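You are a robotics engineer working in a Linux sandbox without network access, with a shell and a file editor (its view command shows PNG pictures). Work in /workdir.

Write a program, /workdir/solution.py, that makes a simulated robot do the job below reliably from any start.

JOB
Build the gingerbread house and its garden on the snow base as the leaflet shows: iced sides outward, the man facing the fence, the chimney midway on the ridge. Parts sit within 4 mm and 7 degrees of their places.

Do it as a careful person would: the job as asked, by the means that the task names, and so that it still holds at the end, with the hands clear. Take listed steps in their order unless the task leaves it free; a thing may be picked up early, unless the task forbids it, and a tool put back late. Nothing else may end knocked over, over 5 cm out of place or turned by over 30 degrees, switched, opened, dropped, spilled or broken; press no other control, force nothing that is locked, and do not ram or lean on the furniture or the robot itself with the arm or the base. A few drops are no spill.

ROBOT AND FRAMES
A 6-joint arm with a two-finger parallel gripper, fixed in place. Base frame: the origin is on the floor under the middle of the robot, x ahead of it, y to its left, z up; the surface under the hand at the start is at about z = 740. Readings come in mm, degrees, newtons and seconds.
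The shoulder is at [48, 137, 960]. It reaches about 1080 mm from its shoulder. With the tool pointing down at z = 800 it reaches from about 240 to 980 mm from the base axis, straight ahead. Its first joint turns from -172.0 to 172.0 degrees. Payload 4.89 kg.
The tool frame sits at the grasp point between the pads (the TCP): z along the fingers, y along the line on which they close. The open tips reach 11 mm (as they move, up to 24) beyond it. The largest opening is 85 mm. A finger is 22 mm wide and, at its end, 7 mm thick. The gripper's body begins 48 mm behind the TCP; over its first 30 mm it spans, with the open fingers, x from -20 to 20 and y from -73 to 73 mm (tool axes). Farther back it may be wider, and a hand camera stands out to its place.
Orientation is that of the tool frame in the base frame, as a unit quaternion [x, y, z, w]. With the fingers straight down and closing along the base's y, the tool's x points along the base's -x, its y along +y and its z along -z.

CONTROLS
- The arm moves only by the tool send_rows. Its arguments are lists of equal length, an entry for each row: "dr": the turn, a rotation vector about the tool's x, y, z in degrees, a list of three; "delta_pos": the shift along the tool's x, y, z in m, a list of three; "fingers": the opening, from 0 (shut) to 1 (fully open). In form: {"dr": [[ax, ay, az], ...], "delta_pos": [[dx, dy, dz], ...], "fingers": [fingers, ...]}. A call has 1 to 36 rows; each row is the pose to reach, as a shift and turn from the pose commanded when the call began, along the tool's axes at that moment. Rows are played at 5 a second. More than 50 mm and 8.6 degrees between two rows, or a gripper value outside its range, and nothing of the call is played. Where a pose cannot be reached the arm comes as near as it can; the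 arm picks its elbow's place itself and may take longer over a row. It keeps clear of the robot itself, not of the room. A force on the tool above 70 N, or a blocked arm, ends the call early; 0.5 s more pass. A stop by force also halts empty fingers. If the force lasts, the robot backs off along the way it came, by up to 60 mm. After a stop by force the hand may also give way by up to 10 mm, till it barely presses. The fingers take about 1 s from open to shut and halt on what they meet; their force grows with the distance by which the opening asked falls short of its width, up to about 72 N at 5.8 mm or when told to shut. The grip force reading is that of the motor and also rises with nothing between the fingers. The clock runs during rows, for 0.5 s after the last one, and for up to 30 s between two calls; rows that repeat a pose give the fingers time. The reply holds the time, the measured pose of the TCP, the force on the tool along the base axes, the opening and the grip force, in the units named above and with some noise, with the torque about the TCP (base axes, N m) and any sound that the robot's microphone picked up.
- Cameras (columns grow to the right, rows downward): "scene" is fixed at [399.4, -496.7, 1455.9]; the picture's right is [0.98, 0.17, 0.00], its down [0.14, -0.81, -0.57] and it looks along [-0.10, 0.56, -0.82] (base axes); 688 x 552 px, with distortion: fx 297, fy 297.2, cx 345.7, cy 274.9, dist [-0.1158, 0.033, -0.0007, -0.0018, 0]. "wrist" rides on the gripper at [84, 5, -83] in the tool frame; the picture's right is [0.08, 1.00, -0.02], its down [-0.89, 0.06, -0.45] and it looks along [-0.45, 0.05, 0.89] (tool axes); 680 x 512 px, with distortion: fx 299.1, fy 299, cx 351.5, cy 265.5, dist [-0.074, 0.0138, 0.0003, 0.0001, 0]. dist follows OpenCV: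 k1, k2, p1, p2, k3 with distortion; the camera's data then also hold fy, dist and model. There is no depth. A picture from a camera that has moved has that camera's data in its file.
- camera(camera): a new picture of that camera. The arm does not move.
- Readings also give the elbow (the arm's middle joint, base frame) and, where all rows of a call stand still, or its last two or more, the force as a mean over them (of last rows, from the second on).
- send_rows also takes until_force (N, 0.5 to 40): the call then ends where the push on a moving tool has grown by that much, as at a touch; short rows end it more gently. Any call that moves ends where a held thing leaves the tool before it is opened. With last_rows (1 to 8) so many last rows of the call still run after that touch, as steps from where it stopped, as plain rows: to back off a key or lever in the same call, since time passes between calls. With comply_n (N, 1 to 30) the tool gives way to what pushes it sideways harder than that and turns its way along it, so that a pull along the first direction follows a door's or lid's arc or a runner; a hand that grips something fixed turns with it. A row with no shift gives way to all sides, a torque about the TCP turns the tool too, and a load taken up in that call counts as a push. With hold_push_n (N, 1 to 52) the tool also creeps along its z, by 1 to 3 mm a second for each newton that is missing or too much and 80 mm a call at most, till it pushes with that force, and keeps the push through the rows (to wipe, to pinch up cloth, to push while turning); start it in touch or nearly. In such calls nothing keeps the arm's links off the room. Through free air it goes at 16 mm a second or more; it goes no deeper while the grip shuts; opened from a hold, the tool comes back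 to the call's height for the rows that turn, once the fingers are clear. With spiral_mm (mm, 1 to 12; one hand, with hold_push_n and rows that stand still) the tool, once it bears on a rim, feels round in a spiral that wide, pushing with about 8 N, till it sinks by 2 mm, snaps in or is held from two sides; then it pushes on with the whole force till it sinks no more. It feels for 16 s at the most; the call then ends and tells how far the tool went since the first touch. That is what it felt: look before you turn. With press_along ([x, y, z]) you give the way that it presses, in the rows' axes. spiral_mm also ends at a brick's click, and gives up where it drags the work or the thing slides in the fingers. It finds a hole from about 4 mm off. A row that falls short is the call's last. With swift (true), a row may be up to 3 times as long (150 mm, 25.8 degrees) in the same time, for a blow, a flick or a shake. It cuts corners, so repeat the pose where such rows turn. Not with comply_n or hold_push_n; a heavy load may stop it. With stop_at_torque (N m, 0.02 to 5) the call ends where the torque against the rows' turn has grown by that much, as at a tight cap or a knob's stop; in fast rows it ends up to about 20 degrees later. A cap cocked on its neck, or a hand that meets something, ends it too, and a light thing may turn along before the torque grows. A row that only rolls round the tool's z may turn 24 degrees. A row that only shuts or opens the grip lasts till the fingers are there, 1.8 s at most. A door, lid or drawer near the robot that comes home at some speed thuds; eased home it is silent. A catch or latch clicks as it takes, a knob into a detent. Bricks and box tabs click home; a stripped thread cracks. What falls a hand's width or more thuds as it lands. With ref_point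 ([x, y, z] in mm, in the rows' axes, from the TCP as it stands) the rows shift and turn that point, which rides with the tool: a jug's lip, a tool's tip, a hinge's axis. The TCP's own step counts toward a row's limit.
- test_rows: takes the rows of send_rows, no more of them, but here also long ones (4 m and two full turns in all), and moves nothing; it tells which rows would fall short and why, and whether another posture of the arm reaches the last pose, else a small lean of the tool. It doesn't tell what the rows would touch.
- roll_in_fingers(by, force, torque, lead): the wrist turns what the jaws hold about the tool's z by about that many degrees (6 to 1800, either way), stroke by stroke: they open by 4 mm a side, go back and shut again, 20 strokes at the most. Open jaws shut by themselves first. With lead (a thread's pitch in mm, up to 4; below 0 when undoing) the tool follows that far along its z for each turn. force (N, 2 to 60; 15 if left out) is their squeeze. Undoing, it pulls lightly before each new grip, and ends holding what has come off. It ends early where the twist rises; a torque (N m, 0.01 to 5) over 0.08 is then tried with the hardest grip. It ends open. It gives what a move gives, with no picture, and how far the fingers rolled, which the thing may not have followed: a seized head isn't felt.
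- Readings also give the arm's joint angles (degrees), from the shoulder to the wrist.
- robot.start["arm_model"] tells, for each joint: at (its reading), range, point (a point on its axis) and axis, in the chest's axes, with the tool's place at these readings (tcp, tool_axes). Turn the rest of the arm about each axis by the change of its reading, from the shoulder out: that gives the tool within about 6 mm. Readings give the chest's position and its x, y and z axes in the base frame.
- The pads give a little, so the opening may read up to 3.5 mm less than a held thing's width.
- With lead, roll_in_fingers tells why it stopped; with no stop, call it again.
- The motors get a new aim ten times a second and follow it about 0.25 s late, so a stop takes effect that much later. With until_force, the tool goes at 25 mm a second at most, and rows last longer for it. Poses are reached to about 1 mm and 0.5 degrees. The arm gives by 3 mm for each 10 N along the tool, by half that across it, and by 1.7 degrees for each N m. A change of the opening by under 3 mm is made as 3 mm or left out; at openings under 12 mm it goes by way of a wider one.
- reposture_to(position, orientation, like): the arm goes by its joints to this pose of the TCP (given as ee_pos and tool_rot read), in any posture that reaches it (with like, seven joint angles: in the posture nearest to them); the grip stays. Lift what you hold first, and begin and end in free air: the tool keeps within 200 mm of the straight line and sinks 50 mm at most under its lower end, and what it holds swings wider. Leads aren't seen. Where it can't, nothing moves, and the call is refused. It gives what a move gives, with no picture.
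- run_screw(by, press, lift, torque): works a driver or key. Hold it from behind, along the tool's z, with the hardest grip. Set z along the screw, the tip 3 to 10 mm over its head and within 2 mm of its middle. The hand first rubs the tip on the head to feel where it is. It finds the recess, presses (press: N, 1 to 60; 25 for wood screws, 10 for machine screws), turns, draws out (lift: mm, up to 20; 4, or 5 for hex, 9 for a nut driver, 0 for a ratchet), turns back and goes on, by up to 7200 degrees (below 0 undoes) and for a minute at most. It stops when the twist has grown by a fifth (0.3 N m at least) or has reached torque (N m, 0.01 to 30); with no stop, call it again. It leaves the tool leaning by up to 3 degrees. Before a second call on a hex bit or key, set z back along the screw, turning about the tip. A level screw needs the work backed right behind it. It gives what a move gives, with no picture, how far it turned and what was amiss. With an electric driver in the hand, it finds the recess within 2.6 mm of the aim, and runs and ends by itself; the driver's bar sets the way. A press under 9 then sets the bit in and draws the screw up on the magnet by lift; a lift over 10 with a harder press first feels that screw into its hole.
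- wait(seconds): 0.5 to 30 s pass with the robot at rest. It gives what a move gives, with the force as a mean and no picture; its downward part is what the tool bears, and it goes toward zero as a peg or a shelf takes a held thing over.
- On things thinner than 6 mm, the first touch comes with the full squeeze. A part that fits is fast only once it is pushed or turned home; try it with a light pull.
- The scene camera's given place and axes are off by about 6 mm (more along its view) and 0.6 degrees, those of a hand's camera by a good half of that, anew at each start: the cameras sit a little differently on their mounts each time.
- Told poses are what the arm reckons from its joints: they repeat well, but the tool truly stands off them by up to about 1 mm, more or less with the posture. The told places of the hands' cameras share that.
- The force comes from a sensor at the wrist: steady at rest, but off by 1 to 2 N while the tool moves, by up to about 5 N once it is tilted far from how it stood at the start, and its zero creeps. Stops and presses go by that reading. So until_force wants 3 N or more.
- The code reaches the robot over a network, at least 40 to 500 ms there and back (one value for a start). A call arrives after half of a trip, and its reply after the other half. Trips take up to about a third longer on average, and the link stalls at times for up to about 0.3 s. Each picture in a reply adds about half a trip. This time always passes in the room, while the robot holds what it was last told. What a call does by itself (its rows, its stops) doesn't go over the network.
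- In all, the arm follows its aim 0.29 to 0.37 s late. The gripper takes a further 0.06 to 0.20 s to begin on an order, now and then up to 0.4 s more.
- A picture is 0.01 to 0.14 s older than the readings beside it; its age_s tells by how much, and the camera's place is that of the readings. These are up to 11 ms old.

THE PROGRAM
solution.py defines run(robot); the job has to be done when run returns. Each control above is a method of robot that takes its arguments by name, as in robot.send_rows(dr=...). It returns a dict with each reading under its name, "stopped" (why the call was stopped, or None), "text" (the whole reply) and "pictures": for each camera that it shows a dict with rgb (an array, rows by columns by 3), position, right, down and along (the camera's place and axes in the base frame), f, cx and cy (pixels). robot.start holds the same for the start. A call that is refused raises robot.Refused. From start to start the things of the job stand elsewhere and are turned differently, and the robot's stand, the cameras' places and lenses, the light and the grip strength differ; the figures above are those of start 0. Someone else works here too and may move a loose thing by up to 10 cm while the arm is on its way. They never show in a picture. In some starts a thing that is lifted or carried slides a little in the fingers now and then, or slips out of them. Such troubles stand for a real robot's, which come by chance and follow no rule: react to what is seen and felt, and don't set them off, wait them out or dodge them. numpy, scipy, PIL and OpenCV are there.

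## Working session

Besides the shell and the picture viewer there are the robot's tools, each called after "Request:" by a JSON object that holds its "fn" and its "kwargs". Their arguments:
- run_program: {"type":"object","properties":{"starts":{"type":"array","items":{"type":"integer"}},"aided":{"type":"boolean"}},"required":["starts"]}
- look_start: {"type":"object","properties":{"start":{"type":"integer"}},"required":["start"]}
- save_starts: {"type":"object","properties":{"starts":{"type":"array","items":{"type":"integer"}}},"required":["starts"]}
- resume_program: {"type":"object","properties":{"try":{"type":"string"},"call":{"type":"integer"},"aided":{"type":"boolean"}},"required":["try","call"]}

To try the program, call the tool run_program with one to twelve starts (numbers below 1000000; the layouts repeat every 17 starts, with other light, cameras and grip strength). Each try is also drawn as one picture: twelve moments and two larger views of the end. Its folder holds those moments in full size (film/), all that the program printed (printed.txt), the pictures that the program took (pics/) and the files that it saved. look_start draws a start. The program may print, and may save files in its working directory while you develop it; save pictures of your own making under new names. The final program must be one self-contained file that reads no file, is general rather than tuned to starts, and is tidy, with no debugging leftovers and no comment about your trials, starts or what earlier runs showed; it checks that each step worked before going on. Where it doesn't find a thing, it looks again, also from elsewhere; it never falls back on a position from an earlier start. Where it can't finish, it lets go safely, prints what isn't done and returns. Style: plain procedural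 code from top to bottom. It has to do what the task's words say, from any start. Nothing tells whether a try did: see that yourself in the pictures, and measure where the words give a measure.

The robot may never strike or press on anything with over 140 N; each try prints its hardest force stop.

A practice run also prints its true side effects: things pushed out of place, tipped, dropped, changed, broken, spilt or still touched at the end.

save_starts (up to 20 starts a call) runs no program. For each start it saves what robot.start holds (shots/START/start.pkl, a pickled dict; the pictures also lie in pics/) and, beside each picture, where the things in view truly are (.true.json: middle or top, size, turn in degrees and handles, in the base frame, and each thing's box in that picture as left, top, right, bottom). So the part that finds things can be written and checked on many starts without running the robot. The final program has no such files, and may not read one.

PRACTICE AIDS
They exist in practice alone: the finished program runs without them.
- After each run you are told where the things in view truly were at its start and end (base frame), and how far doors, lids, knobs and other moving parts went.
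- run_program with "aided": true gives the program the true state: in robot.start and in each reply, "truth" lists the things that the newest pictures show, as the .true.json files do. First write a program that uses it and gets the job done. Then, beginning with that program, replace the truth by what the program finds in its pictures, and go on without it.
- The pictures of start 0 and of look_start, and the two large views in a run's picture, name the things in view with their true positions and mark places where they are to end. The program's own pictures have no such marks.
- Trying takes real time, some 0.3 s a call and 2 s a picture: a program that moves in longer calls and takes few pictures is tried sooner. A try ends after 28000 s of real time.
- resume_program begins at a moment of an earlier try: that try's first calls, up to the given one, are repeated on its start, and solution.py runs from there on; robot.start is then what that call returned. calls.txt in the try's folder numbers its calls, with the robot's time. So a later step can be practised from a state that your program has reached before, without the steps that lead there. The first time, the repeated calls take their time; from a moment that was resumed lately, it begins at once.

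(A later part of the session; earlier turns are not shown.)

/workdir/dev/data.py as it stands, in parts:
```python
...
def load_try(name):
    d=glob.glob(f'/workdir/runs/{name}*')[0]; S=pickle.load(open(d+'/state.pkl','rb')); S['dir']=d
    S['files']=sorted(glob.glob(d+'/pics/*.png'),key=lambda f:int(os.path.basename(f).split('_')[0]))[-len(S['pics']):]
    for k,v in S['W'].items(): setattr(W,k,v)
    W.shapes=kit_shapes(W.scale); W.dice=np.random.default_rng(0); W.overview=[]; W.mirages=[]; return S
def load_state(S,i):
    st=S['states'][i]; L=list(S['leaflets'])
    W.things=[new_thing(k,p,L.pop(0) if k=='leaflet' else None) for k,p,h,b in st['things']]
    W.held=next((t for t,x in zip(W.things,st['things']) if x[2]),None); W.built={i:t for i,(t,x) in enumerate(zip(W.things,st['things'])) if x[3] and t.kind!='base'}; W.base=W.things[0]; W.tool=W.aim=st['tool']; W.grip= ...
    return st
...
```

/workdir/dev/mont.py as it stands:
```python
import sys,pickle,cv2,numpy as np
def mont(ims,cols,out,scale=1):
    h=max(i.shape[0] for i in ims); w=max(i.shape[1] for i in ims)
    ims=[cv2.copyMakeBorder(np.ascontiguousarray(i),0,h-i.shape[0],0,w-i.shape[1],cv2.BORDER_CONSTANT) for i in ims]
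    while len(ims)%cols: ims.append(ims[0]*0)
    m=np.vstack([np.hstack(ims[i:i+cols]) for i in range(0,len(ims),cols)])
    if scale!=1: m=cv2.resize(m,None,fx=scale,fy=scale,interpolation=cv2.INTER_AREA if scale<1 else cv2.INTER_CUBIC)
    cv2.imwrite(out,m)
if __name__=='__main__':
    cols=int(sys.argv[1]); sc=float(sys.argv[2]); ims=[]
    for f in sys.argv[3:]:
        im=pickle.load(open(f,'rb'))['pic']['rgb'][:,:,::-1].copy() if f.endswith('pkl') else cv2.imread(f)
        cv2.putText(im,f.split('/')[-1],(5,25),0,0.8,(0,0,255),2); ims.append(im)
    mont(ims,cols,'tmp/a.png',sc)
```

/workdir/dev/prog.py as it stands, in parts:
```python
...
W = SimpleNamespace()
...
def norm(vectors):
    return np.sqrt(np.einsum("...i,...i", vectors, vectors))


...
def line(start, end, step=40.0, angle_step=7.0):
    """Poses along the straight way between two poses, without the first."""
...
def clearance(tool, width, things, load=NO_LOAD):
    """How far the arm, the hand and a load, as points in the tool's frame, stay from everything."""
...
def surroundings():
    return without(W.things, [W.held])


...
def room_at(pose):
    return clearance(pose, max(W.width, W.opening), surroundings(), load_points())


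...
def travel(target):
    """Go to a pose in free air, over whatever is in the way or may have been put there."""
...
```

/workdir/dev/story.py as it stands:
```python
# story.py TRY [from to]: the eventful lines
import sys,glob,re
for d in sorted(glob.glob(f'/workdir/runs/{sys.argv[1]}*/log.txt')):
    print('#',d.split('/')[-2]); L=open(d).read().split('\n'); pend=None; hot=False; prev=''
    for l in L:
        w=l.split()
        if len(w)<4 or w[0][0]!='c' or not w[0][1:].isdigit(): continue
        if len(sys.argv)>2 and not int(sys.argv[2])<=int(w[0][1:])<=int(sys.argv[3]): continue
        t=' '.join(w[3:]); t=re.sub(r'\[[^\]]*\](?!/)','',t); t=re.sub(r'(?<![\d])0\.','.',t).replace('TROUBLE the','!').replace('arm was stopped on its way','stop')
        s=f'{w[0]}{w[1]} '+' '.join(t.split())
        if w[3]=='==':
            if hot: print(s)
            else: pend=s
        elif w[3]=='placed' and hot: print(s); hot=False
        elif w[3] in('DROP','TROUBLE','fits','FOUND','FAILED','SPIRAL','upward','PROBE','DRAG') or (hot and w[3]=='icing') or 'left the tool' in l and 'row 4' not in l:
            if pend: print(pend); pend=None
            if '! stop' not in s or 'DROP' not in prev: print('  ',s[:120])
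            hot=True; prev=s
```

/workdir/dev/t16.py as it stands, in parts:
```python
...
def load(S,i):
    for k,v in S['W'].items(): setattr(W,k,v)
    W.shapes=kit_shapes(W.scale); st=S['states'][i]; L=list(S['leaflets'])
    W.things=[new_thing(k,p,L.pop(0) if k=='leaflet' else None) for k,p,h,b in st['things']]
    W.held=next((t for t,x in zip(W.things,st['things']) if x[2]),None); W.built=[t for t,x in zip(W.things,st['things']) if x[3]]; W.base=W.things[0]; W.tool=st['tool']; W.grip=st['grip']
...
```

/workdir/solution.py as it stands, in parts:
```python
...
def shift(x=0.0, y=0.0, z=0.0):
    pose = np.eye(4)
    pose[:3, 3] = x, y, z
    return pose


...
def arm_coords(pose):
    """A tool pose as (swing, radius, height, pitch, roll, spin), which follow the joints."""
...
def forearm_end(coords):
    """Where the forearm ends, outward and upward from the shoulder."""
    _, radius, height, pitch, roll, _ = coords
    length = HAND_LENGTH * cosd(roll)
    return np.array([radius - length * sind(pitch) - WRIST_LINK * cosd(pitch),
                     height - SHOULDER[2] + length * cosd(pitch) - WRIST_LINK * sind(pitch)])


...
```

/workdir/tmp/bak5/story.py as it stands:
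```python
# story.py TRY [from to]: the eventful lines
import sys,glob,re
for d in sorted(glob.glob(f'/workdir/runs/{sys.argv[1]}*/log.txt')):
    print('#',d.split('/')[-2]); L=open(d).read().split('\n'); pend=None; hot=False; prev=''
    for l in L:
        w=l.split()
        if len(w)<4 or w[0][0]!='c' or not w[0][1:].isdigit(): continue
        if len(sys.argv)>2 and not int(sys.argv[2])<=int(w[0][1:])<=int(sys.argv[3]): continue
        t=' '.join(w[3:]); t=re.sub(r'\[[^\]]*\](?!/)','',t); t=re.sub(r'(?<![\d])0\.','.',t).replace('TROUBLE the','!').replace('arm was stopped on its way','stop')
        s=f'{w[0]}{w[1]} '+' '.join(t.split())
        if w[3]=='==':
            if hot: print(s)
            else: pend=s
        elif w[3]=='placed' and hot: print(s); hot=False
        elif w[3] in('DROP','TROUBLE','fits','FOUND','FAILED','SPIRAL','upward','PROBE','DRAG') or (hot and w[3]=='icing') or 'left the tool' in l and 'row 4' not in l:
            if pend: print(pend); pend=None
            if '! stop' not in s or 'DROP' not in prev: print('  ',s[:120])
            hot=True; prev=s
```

```bash
cd /workdir; awk '{split($1,a,"c"); if (a[2]>=296 && a[2]<=372) print}' runs/048_start287/log.txt | cut -c1-170; cd dev; python3 - <<'EOF'
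from data import *
S=load_try('048_start287')
for c,kw,r in S['calls']:
    if 316<=c<=357:
        T=shift(*r['ee_pos']); T[:3,:3]=Rotation.from_quat(r['tool_rot']).as_matrix()
        print(c,np.round(r['ee_pos']),np.round(arm_coords(T)[3:]),np.round(r['joint angles']),'fore',np.round(forearm_end(arm_coords(T))) if 0 else '',r['grip_width'],r['wrist_force'],(r['stopped'] or '')[:30])
mont([cv2.imread(S['files'][n-1]) for n in range(74,80)],3,'/workdir/tmp/a.png')
EOF
cd ..; sed -n 88,146p solution.py; sed -n 1046,1136p solution.py
```

```text
c296 p69 t672 check base 0.67 [-0.1 -0.0 0.4 0.0 0.0 0.0]
c296 p69 t672 placed roof 0.78 1.73 0.51 T[-0.5 -1.3 0.5]/-0 (0.78 0.65)
c296 p69 t672 == chimney 2.01 [0.0 0.0 14.3] [-0.0 0.0 55.6] [0.0 0.0 90.6] 27.38
c301 p71 t684 check chimney 0.45 [0.1 -0.6 -0.0 0.0 -0.0 -0.5]
c301 p71 t684 before T?
c305 p71 t692 closing -1.50 29.10 0.80
c307 p71 t695 closing -1.20 29.10 0.40
c309 p71 t699 closing -0.90 29.10 1.50
c311 p71 t702 closing -0.60 29.10 2.20
c313 p71 t706 closing -0.30 29.10 2.60
c313 p71 t706 gripped 27.38 29.10 2.60 [-0.1 -0.1 -0.5 0.0 0.1 0.1]
c317 p72 t713 in hand 29.10 2.00 T?
c317 p72 t713 regrip 0.65 [-0.3 0.0 0.2 -0.0 -0.3 -0.0] T?
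c317 p72 t713 check base 0.64 [0.1 -0.1 0.1 0.0 0.0 -0.1]
c320 p72 t726 left [0.5 0.4 -1.0 0.2 -0.2 0.2] [0.4 0.1 -0.3]
c325 p74 t733 check base 0.67 [-0.0 -0.2 -0.0 0.0 0.0 0.0]
c325 p74 t733 placed chimney 0.55 1.08 1.58 T? (0.55 0.47)
c325 p74 t733 == lower tree 1.90 [0.0 0.0 41.1] [-0.3 -0.3 84.4] [0.0 0.0 98.8] 6.37
c330 p76 t744 check figure rack 0.44 [-0.1 0.4 -0.7 -0.0 0.1 -0.1]
c330 p76 t744 check lower tree 0.45 [0.1 -0.1 -0.2 0.0 0.0 -0.1]
c330 p76 t744 before T[-0.1 -0.1 1.3]/-0
c334 p76 t752 closing 0.40 6.30 2.30
c334 p76 t752 gripped 6.37 6.30 2.30 [0.6 0.0 -0.8 0.2 0.0 -0.0]
c338 p77 t761 in hand 6.30 2.00 T[-0.2 0.7 1.3]/-0
c338 p77 t761 check base 0.57 [-0.2 0.6 0.1 0.0 0.0 -0.0]
c341 p77 t771 left [-0.3 0.1 -1.2 -0.2 -0.0 0.0] [0.5 0.2 0.7]
c341 p77 t771 SLID -0.92
c342 p77 t772 way (4.06 3.74 3.10 4.10 3.77 3.07) 1
c346 p77 t780 dipped [0.4 0.4 0.4]
c347 p77 t782 at end [-1.2 -0.1 0.4]
c348 p77 t786 levelled [1.4 0.5 -0.0]
c350 p77 t790 left [0.8 0.1 -1.3 -0.1 -0.2 -0.2] [-0.1 0.1 4.2]
c359 p80 t813 check base 0.57 [0.1 -0.3 -0.1 0.0 0.0 0.1]
c359 p80 t813 placed lower tree 0.66 1.92 1.62 T[1.0 0.5 -0.7]/0 (0.66 0.55 0.55)
c359 p80 t813 == lower tree 1.74 [0.0 0.0 36.2] [-0.3 -0.2 84.8] [0.0 0.0 -97.8] 6.37
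c365 p82 t831 check figure rack 0.47 [-0.0 -0.2 -0.2 -0.1 0.1 0.1]
c365 p82 t831 check lower tree 0.40 [0.0 0.1 -0.1 0.1 -0.0 1.5]
c365 p82 t831 before T[-0.1 -0.4 1.8]/-0
c369 p82 t839 closing 0.40 6.30 2.70
c369 p82 t839 gripped 6.37 6.30 2.70 [-0.2 0.5 -0.3 0.0 -0.2 -0.1]
316 [777. 351. 957.] [ 0.  0. 91.] [16. 45.  0. 54. 99. 90. 90.] fore  29.1 [0.1, 0.5, -0.4] 
318 [778. 351. 951.] [ 0.  0. 91.] [ 16.  45.   0.  55. 100.  90.  90.] fore  29.1 [-0.2, 0.2, -0.4] 
319 [778. 352. 916.] [ 0.  0. 91.] [ 16.  46.   0.  58. 104.  90.  90.] fore  29.1 [0.5, 0.4, -0.2] 
320 [778. 351. 914.] [ 0.  0. 91.] [ 16.  46.   0.  58. 104.  90.  90.] fore  29.1 [0.4, 0.1, -0.3] stopped in row 4: the force on
321 [778. 351. 914.] [ 0.  0. 91.] [ 16.  46.   0.  58. 104.  90.  90.] fore  45.6 [0.2, 0.4, -0.3] 
322 [778. 351. 954.] [ 0.  0. 90.] [ 16.  45.   0.  54. 100.  90.  90.] fore  45.6 [0.4, 0.5, -0.5] 
324 [768. 292. 991.] [ 0. 20. 90.] [  6.  36.   0.  66. 102.  70.  90.] fore  45.6 [0.2, 0.9, -0.5] 
326 [801.  60. 880.] [-0. 20. 84.] [-12.  39.   0.  79. 118.  70.  84.] fore  45.6 [-0.6, 0.8, 0.1] 
327 [801.  60. 880.] [-0. 20. 84.] [-12.  39.   0.  79. 118.  70.  84.] fore  24.9 [-0.4, 0.9, -0.1] 
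329 [828. 117. 866.] [-0. -0. 84.] [ -1.  46.   0.  67. 112.  90.  84.] fore  24.9 [0.0, 0.2, 0.2] 
331 [828. 117. 857.] [-1. -0. 85.] [ -1.  46.   0.  67. 112.  90.  85.] fore  24.9 [0.5, 0.4, 0.3] 
332 [828. 116. 815.] [-1. -0. 85.] [ -1.  49.   0.  69. 117.  90.  85.] fore  24.9 [0.6, 0.3, 0.2] 
333 [828. 117. 816.] [-1. -0. 85.] [ -1.  49.   0.  69. 117.  90.  85.] fore  11.7 [0.5, 0.4, 0.0] 
334 [828. 117. 816.] [-0. -0. 85.] [ -1.  49.   0.  69. 117.  90.  85.] fore  6.3 [0.4, 0.5, 2.6] 
335 [828. 116. 834.] [-1. -0. 85.] [ -1.  48.   0.  68. 115.  90.  85.] fore  6.3 [0.5, 0.5, -0.5] 
336 [828. 117. 848.] [-0. -0. 85.] [ -1.  47.   0.  67. 114.  90.  85.] fore  6.3 [0.3, 0.8, -0.5] 
337 [746. 462. 862.] [-0.  0. 99.] [ 25.  54.   0.  52. 106.  90.  99.] fore  6.3 [0.0, 0.6, 0.1] 
339 [746. 462. 856.] [-0.  0. 99.] [ 25.  54.   0.  53. 106.  90.  99.] fore  6.3 [0.3, 0.6, 0.1] 
340 [741. 462. 856.] [-0.  0. 99.] [ 25.  53.   0.  54. 107.  90.  99.] fore  6.3 [0.7, -0.2, -0.4] 
341 [741. 461. 832.] [-0.  0. 99.] [ 25.  54.   0.  56. 110.  90.  99.] fore  6.3 [0.5, 0.2, 0.7] stopped in row 27: the force o
342 [741. 460. 838.] [ 0.  0. 99.] [ 25.  53.   0.  57. 110.  90.  99.] fore  6.3 [0.0, 0.4, -0.3] 
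343 [749. 454. 837.] [ 1.  9. 95.] [ 21.  53.   0.  59. 112.  80.  96.] fore  6.3 [-0.4, 0.9, -0.6] 
344 [749. 454. 837.] [ 1.  9. 95.] [ 21.  53.   0.  59. 112.  81.  96.] fore  6.3 [-0.4, 0.9, -0.5] 
345 [749. 454. 829.] [ 1.  9. 95.] [ 21.  53.   0.  59. 113.  80.  96.] fore  6.3 [0.3, 0.7, 0.3] 
346 [749. 454. 829.] [ 1.  9. 95.] [ 21.  53.   0.  59. 113.  80.  96.] fore  6.3 [0.1, 0.4, 0.0] 
347 [750. 450. 829.] [ 1. 10. 95.] [ 21.  53.   0.  59. 113.  80.  95.] fore  6.3 [-0.7, 1.9, 0.0] 
348 [746. 463. 823.] [ -0.  -2. 100.] [ 25.  56.   0.  54. 110.  92. 100.] fore  6.3 [0.6, -0.5, -0.4] 
349 [746. 463. 823.] [ -0.  -2. 100.] [ 25.  56.   0.  54. 110.  92. 100.] fore  6.3 [0.8, -0.4, -0.6] 
350 [747. 462. 818.] [-0. -0. 99.] [ 25.  56.   0.  55. 110.  90.  99.] fore  6.3 [-0.1, 0.1, 4.2] 
351 [747. 462. 818.] [-0. -0. 99.] [ 25.  56.   0.  55. 110.  90.  99.] fore  24.3 [-0.2, 0.0, -0.3] 
352 [747. 463. 866.] [-0. -0. 99.] [ 25.  53.   0.  52. 105.  90.  99.] fore  24.3 [-0.1, 0.5, -0.3] 
354 [691. 376. 870.] [35. 25. 80.] [ 12.  36.   0. 107. 178.  65.  80.] fore  24.9 [-3.0, 1.1, 0.7] 
355 [691. 376. 869.] [35. 25. 80.] [ 12.  36.   0. 107. 178.  65.  80.] fore  85.2 [-1.7, 0.6, -2.2] 
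357 [708. 466. 942.] [ -20.   -0. -160.] [  26.   67.    0.   12.   59.   90. -160.] fore  85.2 [0.8, 0.2, 0.6] 

SHOULDER = np.array([60.0, 0.0, 960.0])
UPPER_ARM, FOREARM, WRIST_SIDE, WRIST_LINK, HAND_LENGTH = 425.0, 392.0, 134.0, 100.0, 242.0
STRETCH, FOLD, SPIN_RANGE = 813.0, 190.0, 167.0
REARMOST_ELBOW = UPPER_ARM * np.array([-sind(14), cosd(14)])
OPEN = 85.0
DOWN = np.diag([-1.0, 1.0, -1.0, 1.0])


def arm_coords(pose):
    """A tool pose as (swing, radius, height, pitch, roll, spin), which follow the joints."""
    wrist = pose[:3, 3] - HAND_LENGTH * pose[:3, 2] - SHOULDER
    side = min(1.0, WRIST_SIDE / norm(wrist[:2]))
    swing = atand(wrist[1], wrist[0]) - np.degrees(np.arcsin(side))
    local = turn(z=-swing) @ shift(-SHOULDER[0]) @ pose
    pitch = atand(local[0, 2], -local[2, 2])
    roll = np.degrees(np.arcsin(np.clip(local[1, 2], -1, 1)))
    spin = atand(local[1, 0], local[1, 1])
    return np.array([swing, local[0, 3], local[2, 3], pitch, roll, spin])


def arm_pose(coords):
    """The tool pose at arm coordinates."""
    swing, radius, height, pitch, roll, spin = coords
    place = shift(radius, WRIST_SIDE + HAND_LENGTH * sind(roll), height)
    return (shift(SHOULDER[0]) @ turn(z=swing) @ place
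            @ turn(y=-pitch) @ turn(x=roll) @ turn(z=-spin) @ DOWN)


def forearm_end(coords):
    """Where the forearm ends, outward and upward from the shoulder."""
    _, radius, height, pitch, roll, _ = coords
    length = HAND_LENGTH * cosd(roll)
    return np.array([radius - length * sind(pitch) - WRIST_LINK * cosd(pitch),
                     height - SHOULDER[2] + length * cosd(pitch) - WRIST_LINK * sind(pitch)])


def reachable(pose):
    coords = arm_coords(pose)
    end = forearm_end(coords)
    return (FOLD < norm(end) <= STRETCH and norm(end - REARMOST_ELBOW) > FOREARM
            and abs(coords[4]) < 72 and abs(coords[5]) < SPIN_RANGE)


def within_reach(coords):
    """The same arm coordinates, drawn in or pushed out as far as the arm's length needs."""
    def out_for(span, pivot=(0, 0)):
        return pivot[0] + np.sqrt(max(span ** 2 - (up - pivot[1]) ** 2, 0.0))

    out, up = forearm_end(coords)
    least = max(100, out_for(FOLD + 1), out_for(FOREARM + 1, REARMOST_ELBOW))
    return np.add(coords, [0, np.clip(out, least, out_for(STRETCH - 0.1)) - out, 0, 0, 0, 0])


def bearing(point):
    return atand(point[1] - SHOULDER[1], point[0] - SHOULDER[0])


# ---------------------------------------------------------------- moving
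ROOMY = 25.0
NO_LOAD = np.empty((0, 3))


def arm_points(tool):
    """Points along the forearm and the wrist's links, and the room that each needs."""
    coords = arm_coords(tool)
    end = forearm_end(coords)
    bend = np.clip((norm(end) ** 2 + UPPER_ARM ** 2 - FOREARM ** 2) / (2 * norm(end) * UPPER_ARM), -1, 1)
    rise = atand(end[1], end[0]) + np.degrees(np.arccos(bend))
    corners = apply(shift(*SHOULDER) @ turn(z=coords[0]), [
        (UPPER_ARM * cosd(rise), 0, UPPER_ARM * sind(rise)), (end[0], 0, end[1]), (end[0], WRIST_SIDE, end[1])])
    corners = np.r_[corners, apply(tool, [(0, 0, -HAND_LENGTH), (0, 0, -200)])]
    points = np.linspace(corners[:-1], corners[1:], 9).reshape(-1, 3)
    return points, np.where(norm(points - corners[1]) < 1, 88.0, 68.0)


def clearance(tool, width, things, load=NO_LOAD):
    """How far the arm, the hand and a load, as points in the tool's frame, stay from everything."""
    points, room = hand_points(round(width))
    links, link_room = arm_points(tool)
    points = np.r_[apply(tool, points), links, apply(tool, load)]
    room = np.r_[room, link_room, np.zeros(len(load))]
    height = points[:, 2] - room - W.table
    least = min(ROOMY, height.min(), max(3.0, (height - W.clutter[cells_of(points)]).min()))
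    for thing in things:
        near = norm(points - middle_of(thing)) < room + (thing.radius + max(least, 0))
        if near.any():
            least = min(least, (distance_to(thing, points[near]) - room[near]).min())
    return least


def surroundings():
    return without(W.things, [W.held])


def load_points():
    return apply(inv(W.grip), edge_points(W.held.shape)) if W.held else NO_LOAD


# ---------------------------------------------------------------- getting about

def sweep(start, end):
    """Poses that take the arm evenly from one set of arm coordinates to another."""
    for count in range(1, 300):
        poses = [arm_pose(within_reach(coords)) for coords in np.linspace(start, end, count + 1)]
        steps = (gap(a, b) for a, b in zip(poses, poses[1:]))
        if all(distance < 42 and angle < 8 for distance, angle in steps):
            return poses[1:] + poses[-1:]
    raise Trouble("there is no smooth way there")


def room_at(pose):
    return clearance(pose, max(W.width, W.opening), surroundings(), load_points())


def lead_out(pose):
    """Poses from this one to where the arm can rise freely: back along the tool, if need be."""
    ways = []
    for back in (0, 40, 80):
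        poses = [pose @ shift(z=-step) for step in range(0, back + 1, 20)]
        rising = [shift(z=rise) @ poses[-1] for rise in range(15, 151, 15)]
        if reachable(poses[-1]) or not back:
            ways.append((min(10, *map(room_at, poses + rising)) - back / 50, poses))
    return max(ways, key=lambda way: way[0])[1]


def travel(target):
    """Go to a pose in free air, over whatever is in the way or may have been put there."""
    leaving, arriving = lead_out(W.aim), lead_out(target)[::-1]
    start, end = arm_coords(leaving[-1]), arm_coords(arriving[0])
    tightest = min(map(room_at, leaving + arriving))
    lowest = max(start[2], end[2])
    if norm(W.aim[:2, 3] - target[:2, 3]) > 70:
        hanging = max(30, *(-(load_points() @ pose[2, :3]).min(initial=0) for pose in (W.aim, target)))
        lowest = max(lowest, W.table + 60 + hanging)
    ways = []
    for height in np.arange(lowest, max(lowest, W.table + 430) + 1, 30):
        corners = [start, *[np.r_[coords[:2], height, coords[3:]] for coords in (start, end)], end]
        legs = [sweep(a, b) if abs(a - b).max() > 0.1 else [] for a, b in zip(corners, corners[1:])]
        up, across, down = (min(map(room_at, leg), default=ROOMY) for leg in legs)
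        if min(up, across, down) > min(tightest - 1, 1.5):
            ways.append((min(across, 20) + min(up, down, 8), leaving[1:] + sum(legs, []) + arriving))
            if across >= (20 if len(legs[1]) > 3 else 0.8 * tightest):
                break
    if not ways:
        raise Trouble("there is no free way for the arm")
    if not follow(max(ways, key=lambda way: way[0])[1]):
        raise Trouble("the arm was stopped on its way")
```

View /workdir/tmp/a.png

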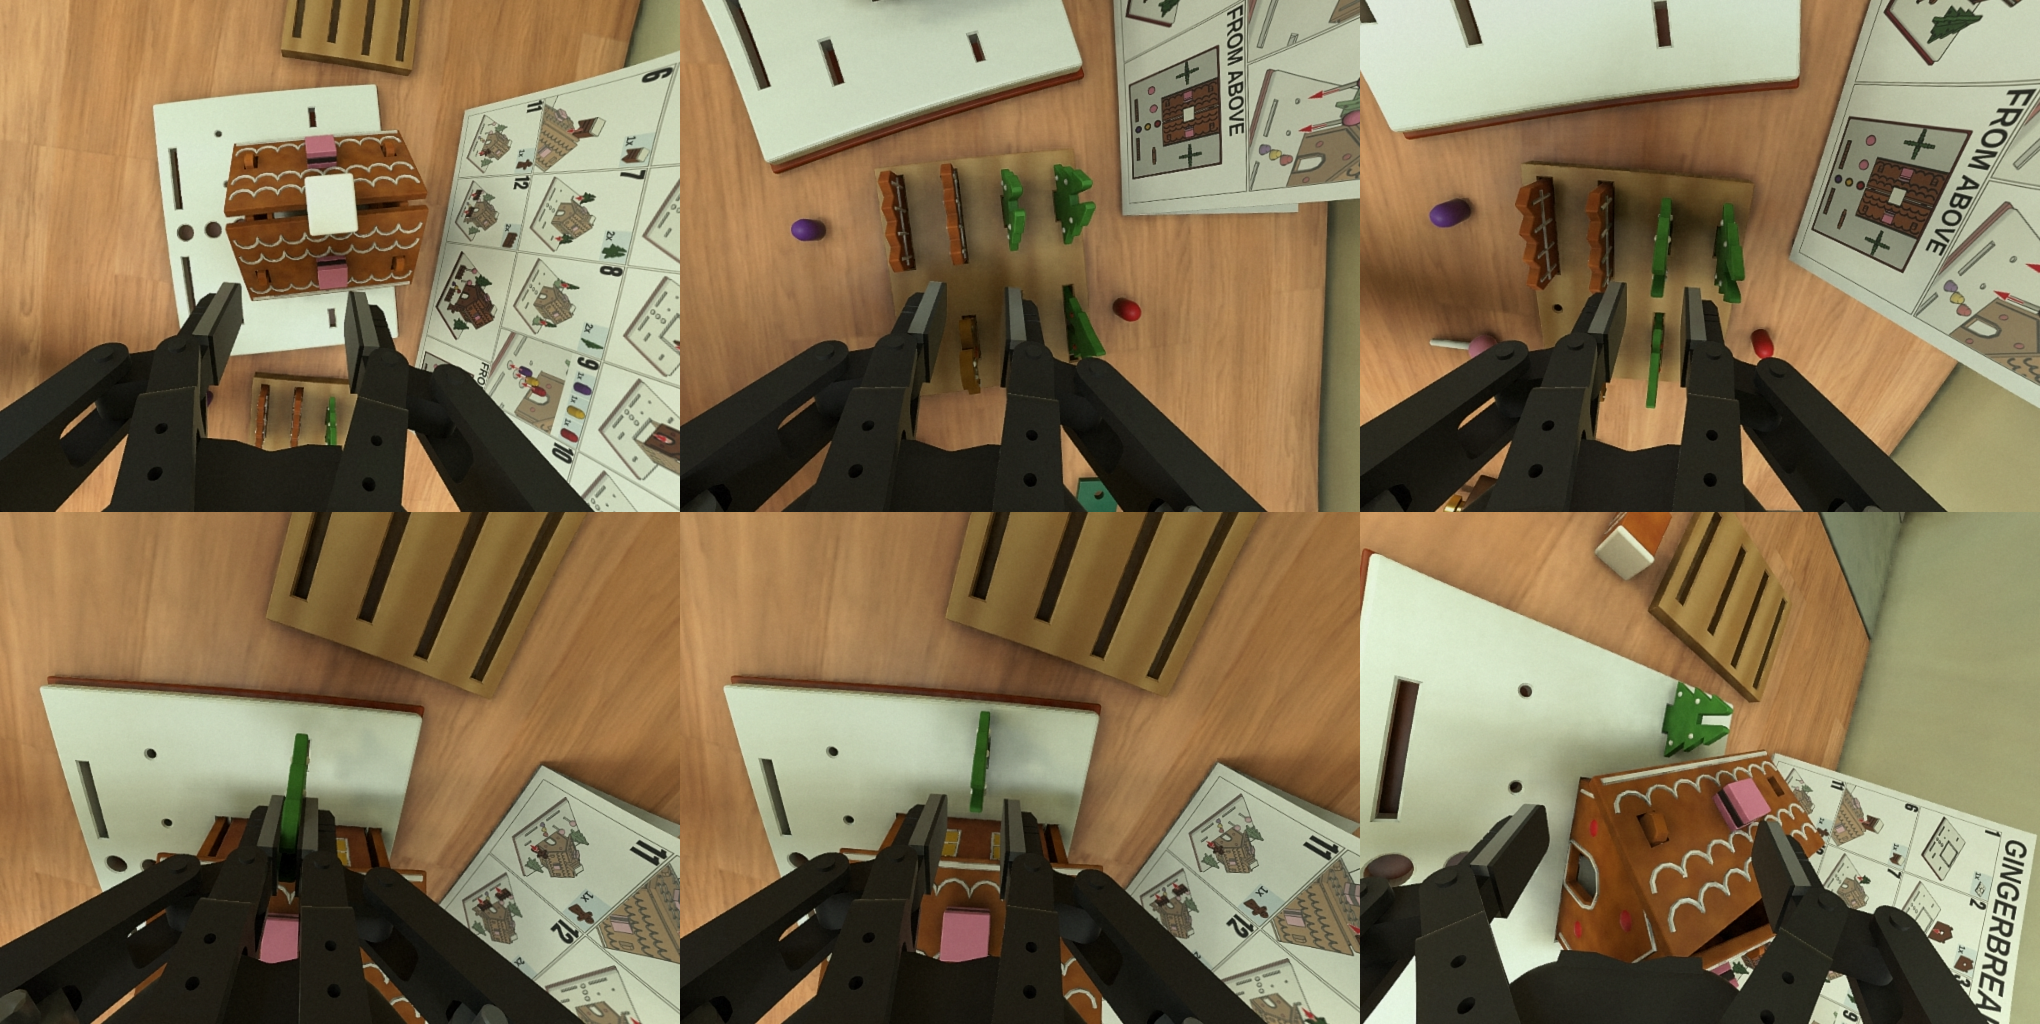

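```bash
cd /workdir; sed -n 1148,1242p solution.py; sed -n 1378,1399p solution.py; sed -n 326,362p solution.py; cd dev; cat > t61.py <<'EOF'
from data import *
import prog
S=load_try('048_start287')
C={c:r for c,kw,r in S['calls']}
def pose(c):
    r=C[c]; T=shift(*r['ee_pos']); T[:3,:3]=Rotation.from_quat(r['tool_rot']).as_matrix(); return T
i=[i for i,s in enumerate(S['states']) if s['text'].startswith('c359')][0]
load_state(S,i); W.held=None
W.aim=W.tool=pose(352); W.width=W.opening=24.5
for w in (25,40,60,85): print(w,clearance(pose(354),w,W.things))
def fake(poses,**k):
    prev=W.aim
    for p in poses:
        fine=min(room_at(q) for q in line(prev,p,3,1))
        print(np.round(p[:3,3]),np.round(arm_coords(p)[3:]),'%.1f fine %.1f'%(room_at(p),fine)); prev=p
    return True
prog.follow=fake
travel(pose(354))
EOF
python3 t61.py
```

```text
# ---------------------------------------------------------------- looking

def hand_at(pose):
    return new_thing("hand", pose, hand_shape(round(W.width))[:-1])


def take_picture():
    if W.held:
        W.held.pose = W.tool @ inv(W.grip)
    W.picture = as_picture(W.robot.camera(camera="wrist")["pictures"]["wrist"], hand_at(W.tool))
    return W.picture


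def view_of(point, distance, pitch, roll, spin):
    """Arm coordinates from which the hand's camera sees a point past the fingers."""
    spot = apply(W.mount, distance * unit(np.array([0, -0.15, 1])))
    coords = np.array([bearing(point), 600, 900, pitch, roll, spin], float)
    for _ in range(8):
        miss = apply(turn(z=-coords[0]), point - apply(arm_pose(coords), spot))
        coords[:3] += atand(miss[1], norm((point - SHOULDER)[:2])), miss[0], miss[2]
    return coords


def roomy_pose(coords):
    """The nearest pose, inward and upward, at which the hand has ample room; or None."""
    for back in range(0, 161, 20):
        pose = arm_pose(within_reach(np.add(coords, [0, -0.6 * back, back, 0, 0, 0])))
        if reachable(pose) and clearance(pose, OPEN, surroundings(), load_points()) >= ROOMY:
            return pose
    return None


def pictures_from(views, opening=OPEN):
    """Go to each of some arm coordinates, or as near as there is room, and take a picture."""
    pictures = []
    for pose in map(roomy_pose, views):
        if pose is not None:
            travel(pose)
            if not W.held:
                set_fingers(opening)
            pictures.append(take_picture())
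    return pictures


def second_view(pose, thing):
    """Arm coordinates near a pose from which a thing shows well, and at a wide angle to the view from there."""
    middle, points = middle_of(thing), apply(thing.pose, edge_points(thing.shape)[::7])
    first, spin = unit((pose @ W.mount)[:3, 3] - middle), arm_coords(pose)[5]

    def merit(view):
        tool = roomy_pose(view)
        if tool is None:
            return 0.0
        picture = SimpleNamespace(**{**vars(W.picture), "told": tool @ W.mount, "hand": hand_at(tool)})
        way = picture.told[:3, 3] - middle
        shown = in_sight(picture, points, None, without(W.things, [thing])).mean()
        return min(0.5, norm(np.cross(unit(way), first))) * shown / max(norm(way), 200)

    return max([arm_coords(pose @ shift(-10, side, -25)) for side in (-85, 85)]
               + [view_of(middle, 200, *lean, spin) for lean in ((0, -20), (0, 20), (25, 0), (-20, 0))], key=merit)


def clouds_from(views, baseline):
    """Take a pair of pictures from each view. Returns each left picture with its depth points and their colours."""
    clouds = []
    for view in views:
        for first in pictures_from([view]):
            beside = {side: shift(*side * baseline * first.told[:3, 0]) @ W.aim for side in (1, -1)}
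            side = max(beside, key=lambda side: room_at(beside[side]) * reachable(beside[side]))
            travel(arm_pose(within_reach(arm_coords(beside[side]))))
            left, right = (first, take_picture())[::side]
            clouds.append((left, *depth_points(left, right)))
    return clouds


def map_the_table(clouds, known):
    """Start from a few known things, and take all else that the depth points show for obstacles."""
    W.things, W.heights = known + find_leaflets(clouds), height_map(clouds)
    update_clutter()


def look_at(point, distance=230, count=2):
    spin = float(np.clip(arm_coords(W.tool)[5], -150, 150))
    leans = [(5, -12), (5, 12), (25, 0), (-15, 0)][:count]
    return pictures_from([view_of(point, distance, pitch, roll, spin) for pitch, roll in leans])


# ---------------------------------------------------------------- the survey

# The arcs from which the table is scanned, as radius and swings; then distance, pitch, roll and spin for the base.
SCANS = ((430, (-65, -38, -11, 16)), (750, (28, 10, -8, -26, -44, -62)))
BASE_VIEWS = ((300, 0, 0, 0), (280, 22, 0, 0), (250, 0, -20, 80), (250, 15, 0, 160),
              (250, -20, 0, 0), (250, 0, 20, -80), (250, 0, 0, -160))




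def view_from(point, direction, distance):
    """Arm coordinates that put the camera about that way from a point, looking at it."""
    views = []
    for pitch, roll, spin in product((-20, 0, 20, 35), (-25, 0, 25), range(-160, 161, 40)):
        coords = within_reach(view_of(point, distance, pitch, roll, spin))
        camera = arm_pose(coords) @ W.mount
        way = unit(camera[:3, 3] - point)
        cost = 60 * norm(way - direction) + (abs(pitch) + abs(roll)) / 10
        views.append((cost + 200 * max(0, 0.87 + way @ camera[:3, 2]), coords))
    views.sort(key=lambda view: view[0])
    return next((coords for _, coords in views if reachable(arm_pose(coords))
                 and clearance(arm_pose(coords), OPEN, W.things) >= ROOMY), views[0][1])


def view_faces(pose, middle, distance, aside=0.0, rise=1.25):
    """Pictures from before and behind things that stand, or lie, in that pose."""
    ways = [unit(pose[:3, :3] @ (aside, side, 0) + (0, 0, rise)) for side in (-1, 1)]
    return pictures_from([view_from(middle, way, distance) for way in ways])


# ---------------------------------------------------------------- the hand's shape

def tip_reach(width):
    """How far the fingertips stand beyond the tool's point at this opening."""
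    return float(np.interp(width, [10, 20, 40, 60, 85], [24.7, 24.5, 22.9, 19.4, 11.3]))


@lru_cache(maxsize=4)
def hand_shape(width):
    """The hand's pieces at an opening, in the tool's frame; the camera is the last."""
    y, z = width / 2, tip_reach(width)
    knuckle = np.array([min(63 + width / 7, 71), -65 - width * 0.29])
    pad = [(y, z), (y, z - 38), (y + 13.5, z - 42), (y + 13.5, z - 8), (y + 7, z - 7), (y + 7, z)]
    joint = [(y + 2, z - 38), (y + 2, z - 58), (y + 31, z - 58), (y + 29, z - 46), (y + 13, z - 40)]
    links = [(y + 2, z - 48), (6, -55), (20, -100), (42, -100), knuckle - (3, 12),
             knuckle + (1, 2), (y + 31, z - 52)]
    camera = [(37, -118), (37, -127), (73, -121), (101, -109), (91, -86), (63, -97)]
    pieces = [prism(outline, -half, half, frame=turn(z=side) @ SIDEWAYS)
              for side in (0, 180) for outline, half in ((pad, 11), (joint, 14), (links, 19.5))]
    return pieces + [
        prism(mirrored((43, -110), (43, -85), (18, -49)), -20, 20, frame=SIDEWAYS),
        prism(arc(39, end=330, count=12), -200, -103),
        prism(box(22, 38, -46), -125, -86),
        prism(camera, -20, 20, frame=UPRIGHT)]


@lru_cache(maxsize=None)
def hand_points(width):
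    """Points on the hand's surface, and the room that each needs; least at the fingertips."""
    hand = SimpleNamespace(pose=np.eye(4), shape=hand_shape(width))
    lattice = np.mgrid[-60:101:10, -70:71:10, -200:-30:10].reshape(3, -1).T
    faces = lattice[abs(distance_to(hand, lattice) + 4) < 5]
    points = np.concatenate([*[piece.edges[:, 0] for piece in hand.shape], faces])
    spacing = np.select([points[:, 2:] > tip_reach(width) - 9, points[:, 2:] > -36], [2.5, 5.0], 10.0)
    points = points[np.unique(np.c_[np.round(points / spacing), spacing], axis=0, return_index=True)[1]]
    return points, np.interp(tip_reach(width) - points[:, 2], [10, 60, 110], [0, 1.5, 6])

25 -3.3175669537339445
40 1.7403840476979118
60 11.817637061517411
85 25.0
[747. 463. 898.] [-0. -0. 99.] 25.0 fine 20.2
[747. 463. 930.] [-0. -0. 99.] 25.0 fine 25.0
[747. 463. 930.] [-0. -0. 99.] 25.0 fine 25.0
[738. 446. 930.] [ 6.  4. 96.] 25.0 fine 25.0
[729. 430. 930.] [11.  8. 93.] 25.0 fine 25.0
[719. 415. 930.] [17. 13. 90.] 25.0 fine 25.0
[710. 401. 930.] [23. 17. 86.] 25.0 fine 25.0
[700. 388. 930.] [29. 21. 83.] 25.0 fine 25.0
[691. 376. 930.] [35. 25. 80.] 25.0 fine 25.0
[691. 376. 930.] [35. 25. 80.] 25.0 fine 25.0
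[691. 376. 900.] [35. 25. 80.] 14.5 fine 14.5
[691. 376. 870.] [35. 25. 80.] -3.6 fine -3.6
[691. 376. 870.] [35. 25. 80.] -3.6 fine -3.6
[691. 376. 870.] [35. 25. 80.] -3.6 fine -3.6
```

```bash
cd /workdir; cd dev; cat > t62.py <<'EOF'
from data import *
from multiprocessing import Pool
def one(d):
    try: S=load_try(os.path.basename(d))
    except Exception as e: return ''
    C={c:r for c,kw,r in S['calls']}
    sc=np.array([int(s['text'].split()[0][1:]) for s in S['states']])
    out=[]
    for p in S['pics']:
        c=p['call']-1
        if c not in C or c<60: continue
        if c-1 in C and norm(np.subtract(C[c-1]['ee_pos'],C[c]['ee_pos']))<2.5: c-=1
        i=min(np.searchsorted(sc,c),len(sc)-1); st=load_state(S,i)
        r=C[c]; T=shift(*r['ee_pos']); T[:3,:3]=Rotation.from_quat(r['tool_rot']).as_matrix()
        v=clearance(T,r['grip_width'],surroundings())
        if v<2.9:
            k=min(surroundings(),key=lambda t:clearance(T,r['grip_width'],[t])).kind
            out.append('c%d w%.0f %.1f %s [%s]'%(c,r['grip_width'],v,k,' '.join(st['text'].split()[3:5])))
    return os.path.basename(d)+' '+'; '.join(out)
ds=sorted(d for r in sys.argv[1:] for d in glob.glob(f'/workdir/runs/{r}_*'))
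with Pool(4) as P:
    for l in P.map(one,ds):
        if len(l)>14: print(l[:400])
EOF
python3 t62.py 037 040 042 048
```

```text
040_start274 c540 w15 0.2 base [TROUBLE the]; c547 w15 0.2 base [SEEK purple]
048_start287 c354 w25 -3.3 roof [check base]
048_start293 c549 w16 -0.1 base [TROUBLE the]; c556 w16 -0.1 base [SEEK yellow]
```

```bash
cd /workdir; grep -n -B7 -A2 "TROUBLE" runs/048_start294/log.txt | cut -c1-260; echo; grep -n -B8 -A1 "TROUBLE" runs/048_start288/log.txt | cut -c1-220;  echo; python3 dev/story.py 048_start293 | cut -c1-200;  python3 dev/story.py 048_start295 | cut -c1-200
```

```text
311-c634 p122 t1481 check pop 0.71 [-0.5 -0.5 1.0 -0.4 -0.0 0.1] (0.67 0.50 0.71)
312-c634 p122 t1481 before T[0.4 -0.2 -0.4]/0
313-c638 p122 t1489 closing 0.80 22.40 0.90
314-c640 p122 t1493 closing 0.97 22.40 0.60
315-c642 p122 t1496 closing 1.14 20.80 3.30
316-c642 p122 t1496 gripped 23.11 20.80 3.30 [-0.2 0.3 -0.0 0.4 0.2 -0.2]
317-c645 p122 t1506 REPLY stopped in row 26: the held thing left the tool; the commanded pose is {'heard': 'thud'} [-0.1 1.6 0.9]
318:c645 p122 t1506 TROUBLE the arm was stopped on its way
319-c673 p133 t1563 SEEK pop [411.8 523.5 934.5 65.8 -61.1 76.4] [779.6 38.5 762.3 121.9 -29.7 103.1]
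320-c673 p133 t1563 check base 0.72 [1.2 0.1 0.6 -0.1 -0.1 0.0]

111-c239 p59 t435 closing 3.30 19.20 0.10
112-c241 p59 t438 closing 3.50 19.20 0.00
113-c243 p59 t440 closing 3.70 19.20 0.00
114-c245 p59 t443 closing 3.90 19.20 0.10
115-c247 p59 t445 closing 4.10 19.20 0.00
116-c249 p59 t448 closing 4.30 18.00 0.10
117-c251 p59 t450 closing 4.50 18.00 0.10
118-c251 p59 t450 blocked [0.1 -0.2 -0.1] 18.00 [-0.4 -0.4 -0.5 0.0 -0.3 -0.1]
119:c253 p59 t453 TROUBLE the fingers did not get hold of the roof
120-c274 p69 t489 SEEK roof [602.8 -388.0 743.9 0.4 -0.3 -171.3] [602.8 -388.0 743.9 0.4 -0.3 -171.3]

# 048_start293
c503p107 == yellow gumdrop 5.64 16.71
   c551p111 ! yellow gumdrop slipped out
   c579p122 fits (.32 .09 .05 .00 .00 .00 .01 .63)
   c587p126 FOUND yellow gumdrop .67 T?
c587p126 == red gumdrop 5.75 16.71
c630p131 placed red gumdrop .48 2.28 3.03 T? (.48 .41)
c778p152 == fence 1.33 66.87
   c814p156 PROBE missed 12.19
   c822p157 PROBE missed 13.23
c843p161 placed fence .54 1.85 3.85 T[-1.0 -.4 -.7]/-0 (.54 .46 .46)
# 048_start295
c373p98 == chimney 1.93 26.36
   c378p100 ! chimney is not where it was
   c400p110 fits (.52 .01 .01 .52 .52 .52 -.50)
   c424p122 FOUND chimney .47 T?
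c424p122 == chimney 1.93 26.36
c449p127 placed chimney .59 1.26 .97 T? (.59 .51)
c671p161 == red gumdrop 5.73 16.34
   c702p164 PROBE missed
   c715p164 PROBE missed
c739p166 placed red gumdrop .80 1.77 6.71 T? (.80 .58)
c948p192 == fence 1.38 65.40
   c991p196 PROBE missed 11.94
c1012p200 placed fence .56 2.27 1.36 T[-1.3 1.1 -.4]/-0 (.56 .47 .47)
```

```bash
cd /workdir; grep -n "FOUND\|find roof" runs/048_start288/log.txt | cut -c1-200; python3 - <<'EOF'
import pickle, numpy as np
S=pickle.load(open('runs/048_start288/state.pkl','rb'))
for i in (57,58,59,60,61,62,63):
    print(i,[np.round(t['centre']).tolist() for t in S['pics'][i]['truth'] if 'roof' in t['name']])
EOF
sed -n 2166,2183p solution.py; sed -n 2224,2243p solution.py; sed -n 2295,2342p solution.py; grep -n "clearance(" solution.py | cut -c1-150; cat dev/ed.py
```

```text
3:c56 p29 t81 find roof (0.60 0 0) [602.7 -388.3 743.7]
4:c56 p29 t81 find roof (0.57 0 0) [619.5 195.3 745.0]
126:c282 p73 t516 FOUND roof 0.65 [542.2 -405.9 744.9 -0.0 -0.0 -172.0] T[-0.6 1.2 0.1]/-0
57 [[620.0, 195.0, 756.0], [603.0, -389.0, 756.0]]
58 [[620.0, 195.0, 756.0], [543.0, -407.0, 756.0]]
59 [[620.0, 195.0, 756.0], [543.0, -407.0, 756.0]]
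60 [[620.0, 195.0, 756.0], [543.0, -407.0, 756.0]]
61 [[620.0, 195.0, 756.0], [543.0, -407.0, 756.0]]
62 [[620.0, 195.0, 756.0], [543.0, -407.0, 756.0]]
63 [[620.0, 195.0, 756.0], [543.0, -407.0, 756.0]]


def fit_in_place(part, on_base, pictures):
    """Fit a part in its place, and also raised or askew. Returns the best fit's score and whether that is home."""
    place = min(twins(part.kind, W.base.pose @ on_base), key=lambda twin: gap(twin, part.pose)[1])
    believed, part.pose = part.pose, place
    plane = plane_of(part)
    score, move = best_fit([part], pictures, 2, spread=(1.5, 1.5, 1.5, 4, 4, 4))
    fits = [(1.2 * score, move), best_fit([part], pictures, 16, range(-30, 31, 5), ANYHOW, plane)]
    if part.kind in FLAT:
        fits.append(best_fit([part], pictures, 16, range(-15, 16, 5), ANYHOW, plane @ turn(y=90)))
    score, move = max(fits, key=lambda fit: fit[0])
    distance, angle = gap(move @ plane, plane)
    home = distance < {"pop": 8, "chimney": 3.5}.get(part.kind, 4.2) and (angle < 5.5 or is_round(part.kind))
    part.pose = believed if score < CLEARLY_SEEN else place if home else move @ place
    return score, home


def inspect(steps, pictures):
    """Check the parts of these steps in their places, with a closer look in doubt. A step amiss counts as undone."""
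    check_place([W.base], pictures, 4, spread=(2, 2, 0.2, 0, 0, 0.5))
    for step in steps:
        part, on_base = W.built[step], W.steps[step][1]
        score, home = fit_in_place(part, on_base, pictures)
        if score < 0.36 or not home:
            closer = close_look(part)
            check_place([W.base], closer, 12)
            score, home = fit_in_place(part, on_base, closer)
        if score < CLEARLY_SEEN or not home:
            del W.built[step]
            if score < 0.45 or is_round(part.kind):
                give_up_on(part)
        elif part.kind == "pop":
            set_upright(part, pictures)


# ---------------------------------------------------------------- the job

def spare_parts(kind):
    """The parts of a kind that are still to be built in, with their icing looked at if in doubt."""
    spares = [thing for thing in without(W.things, W.built.values()) if thing.kind == kind]
    for part in spares:
        if part.doubtful:
            pictures = view_faces(part.pose, middle_of(part), 200)
            check_place([part], pictures, 4, spread=ON_TABLE if rack_of(part) else ANYHOW)
            face_the_icing(part, pictures)
            if kind == "side wall":
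                face_upward(part, pictures)
            settle(part)
    return spares


def do_step(step):
    """Bring a part to its place, or to where it can be gripped or seen better. True once it is in."""
    kind, on_base = W.steps[step]
    spares = spare_parts(kind)
    if not spares and not find_all([kind], []):
        raise Trouble(f"no {kind} is to be seen")
    wanted = new_thing(kind, W.base.pose @ on_base)
    spares = [part for part in spares if norm(middle_of(part) - middle_of(wanted)) < 2 * part.radius] or spares
    for part in spares:
        if norm(middle_of(part) - middle_of(wanted)) < 3 and not part.doubtful and any(
                gap(twin, wanted.pose)[1] < 4 + 6 * is_round(kind) for twin in twins(kind, part.pose)):
            W.built[step] = part
            return True
    known = [part for part in spares if not part.doubtful or abs(part.pose[2, 1]) < 0.15]
    goal = wanted.pose @ shift(z=last_slide(kind))
    plan = known and plan_move(known, [goal])
    if not plan:
        if spares and not any(park(part, goal) for part in spares) and not any(map(drag, spares)):
            give_up_on(spares[0])
            raise Trouble(f"there is no way to grip the {kind}")
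        return False
    as_held = inv(W.base.pose) @ plan.end @ shift(z=-last_slide(kind))
    pick(plan)
    set_in(W.base, W.base.pose @ as_held)
    W.built[step] = plan.part
    pictures = [take_picture()]
    if kind in FLAT:
        pictures += view_faces(plan.part.pose, middle_of(plan.part), 220, 0.3)
    else:
        pictures += pictures_from([second_view(W.aim, plan.part)], W.opening)
    inspect([step], pictures)
    return step in W.built


1063:def clearance(tool, width, things, load=NO_LOAD):
1099:    return clearance(pose, max(W.width, W.opening), surroundings(), load_points())
1175:        if reachable(pose) and clearance(pose, OPEN, surroundings(), load_points()) >= ROOMY:
1391:                 and clearance(arm_pose(coords), OPEN, W.things) >= ROOMY), views[0][1])
1539:        room = min(room, clearance(pose, min(OPEN, width + SLACK), things))
1642:        return all(reachable(pose) and clearance(pose, 0, without(W.things, [part])) > 2
1866:        if clearance(pose, opening, [part]) > 14:
1874:    return max(openings, key=lambda opening: clearance(tool, opening, W.things) + opening / 100)
2055:        room = min(min(clearance(pose, W.width, surroundings()), room_at(shift(z=10) @ pose))
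def sub(p,a,b,cnt=1):
    s=open(p).read(); assert a in s,(p,a); open(p,'w').write(s.replace(a,b,cnt))
def between(p,a,b,new):
    s=open(p).read(); i=s.index(a); j=s.index(b,i) if b else len(s); open(p,'w').write(s[:i]+new+s[j:])
```

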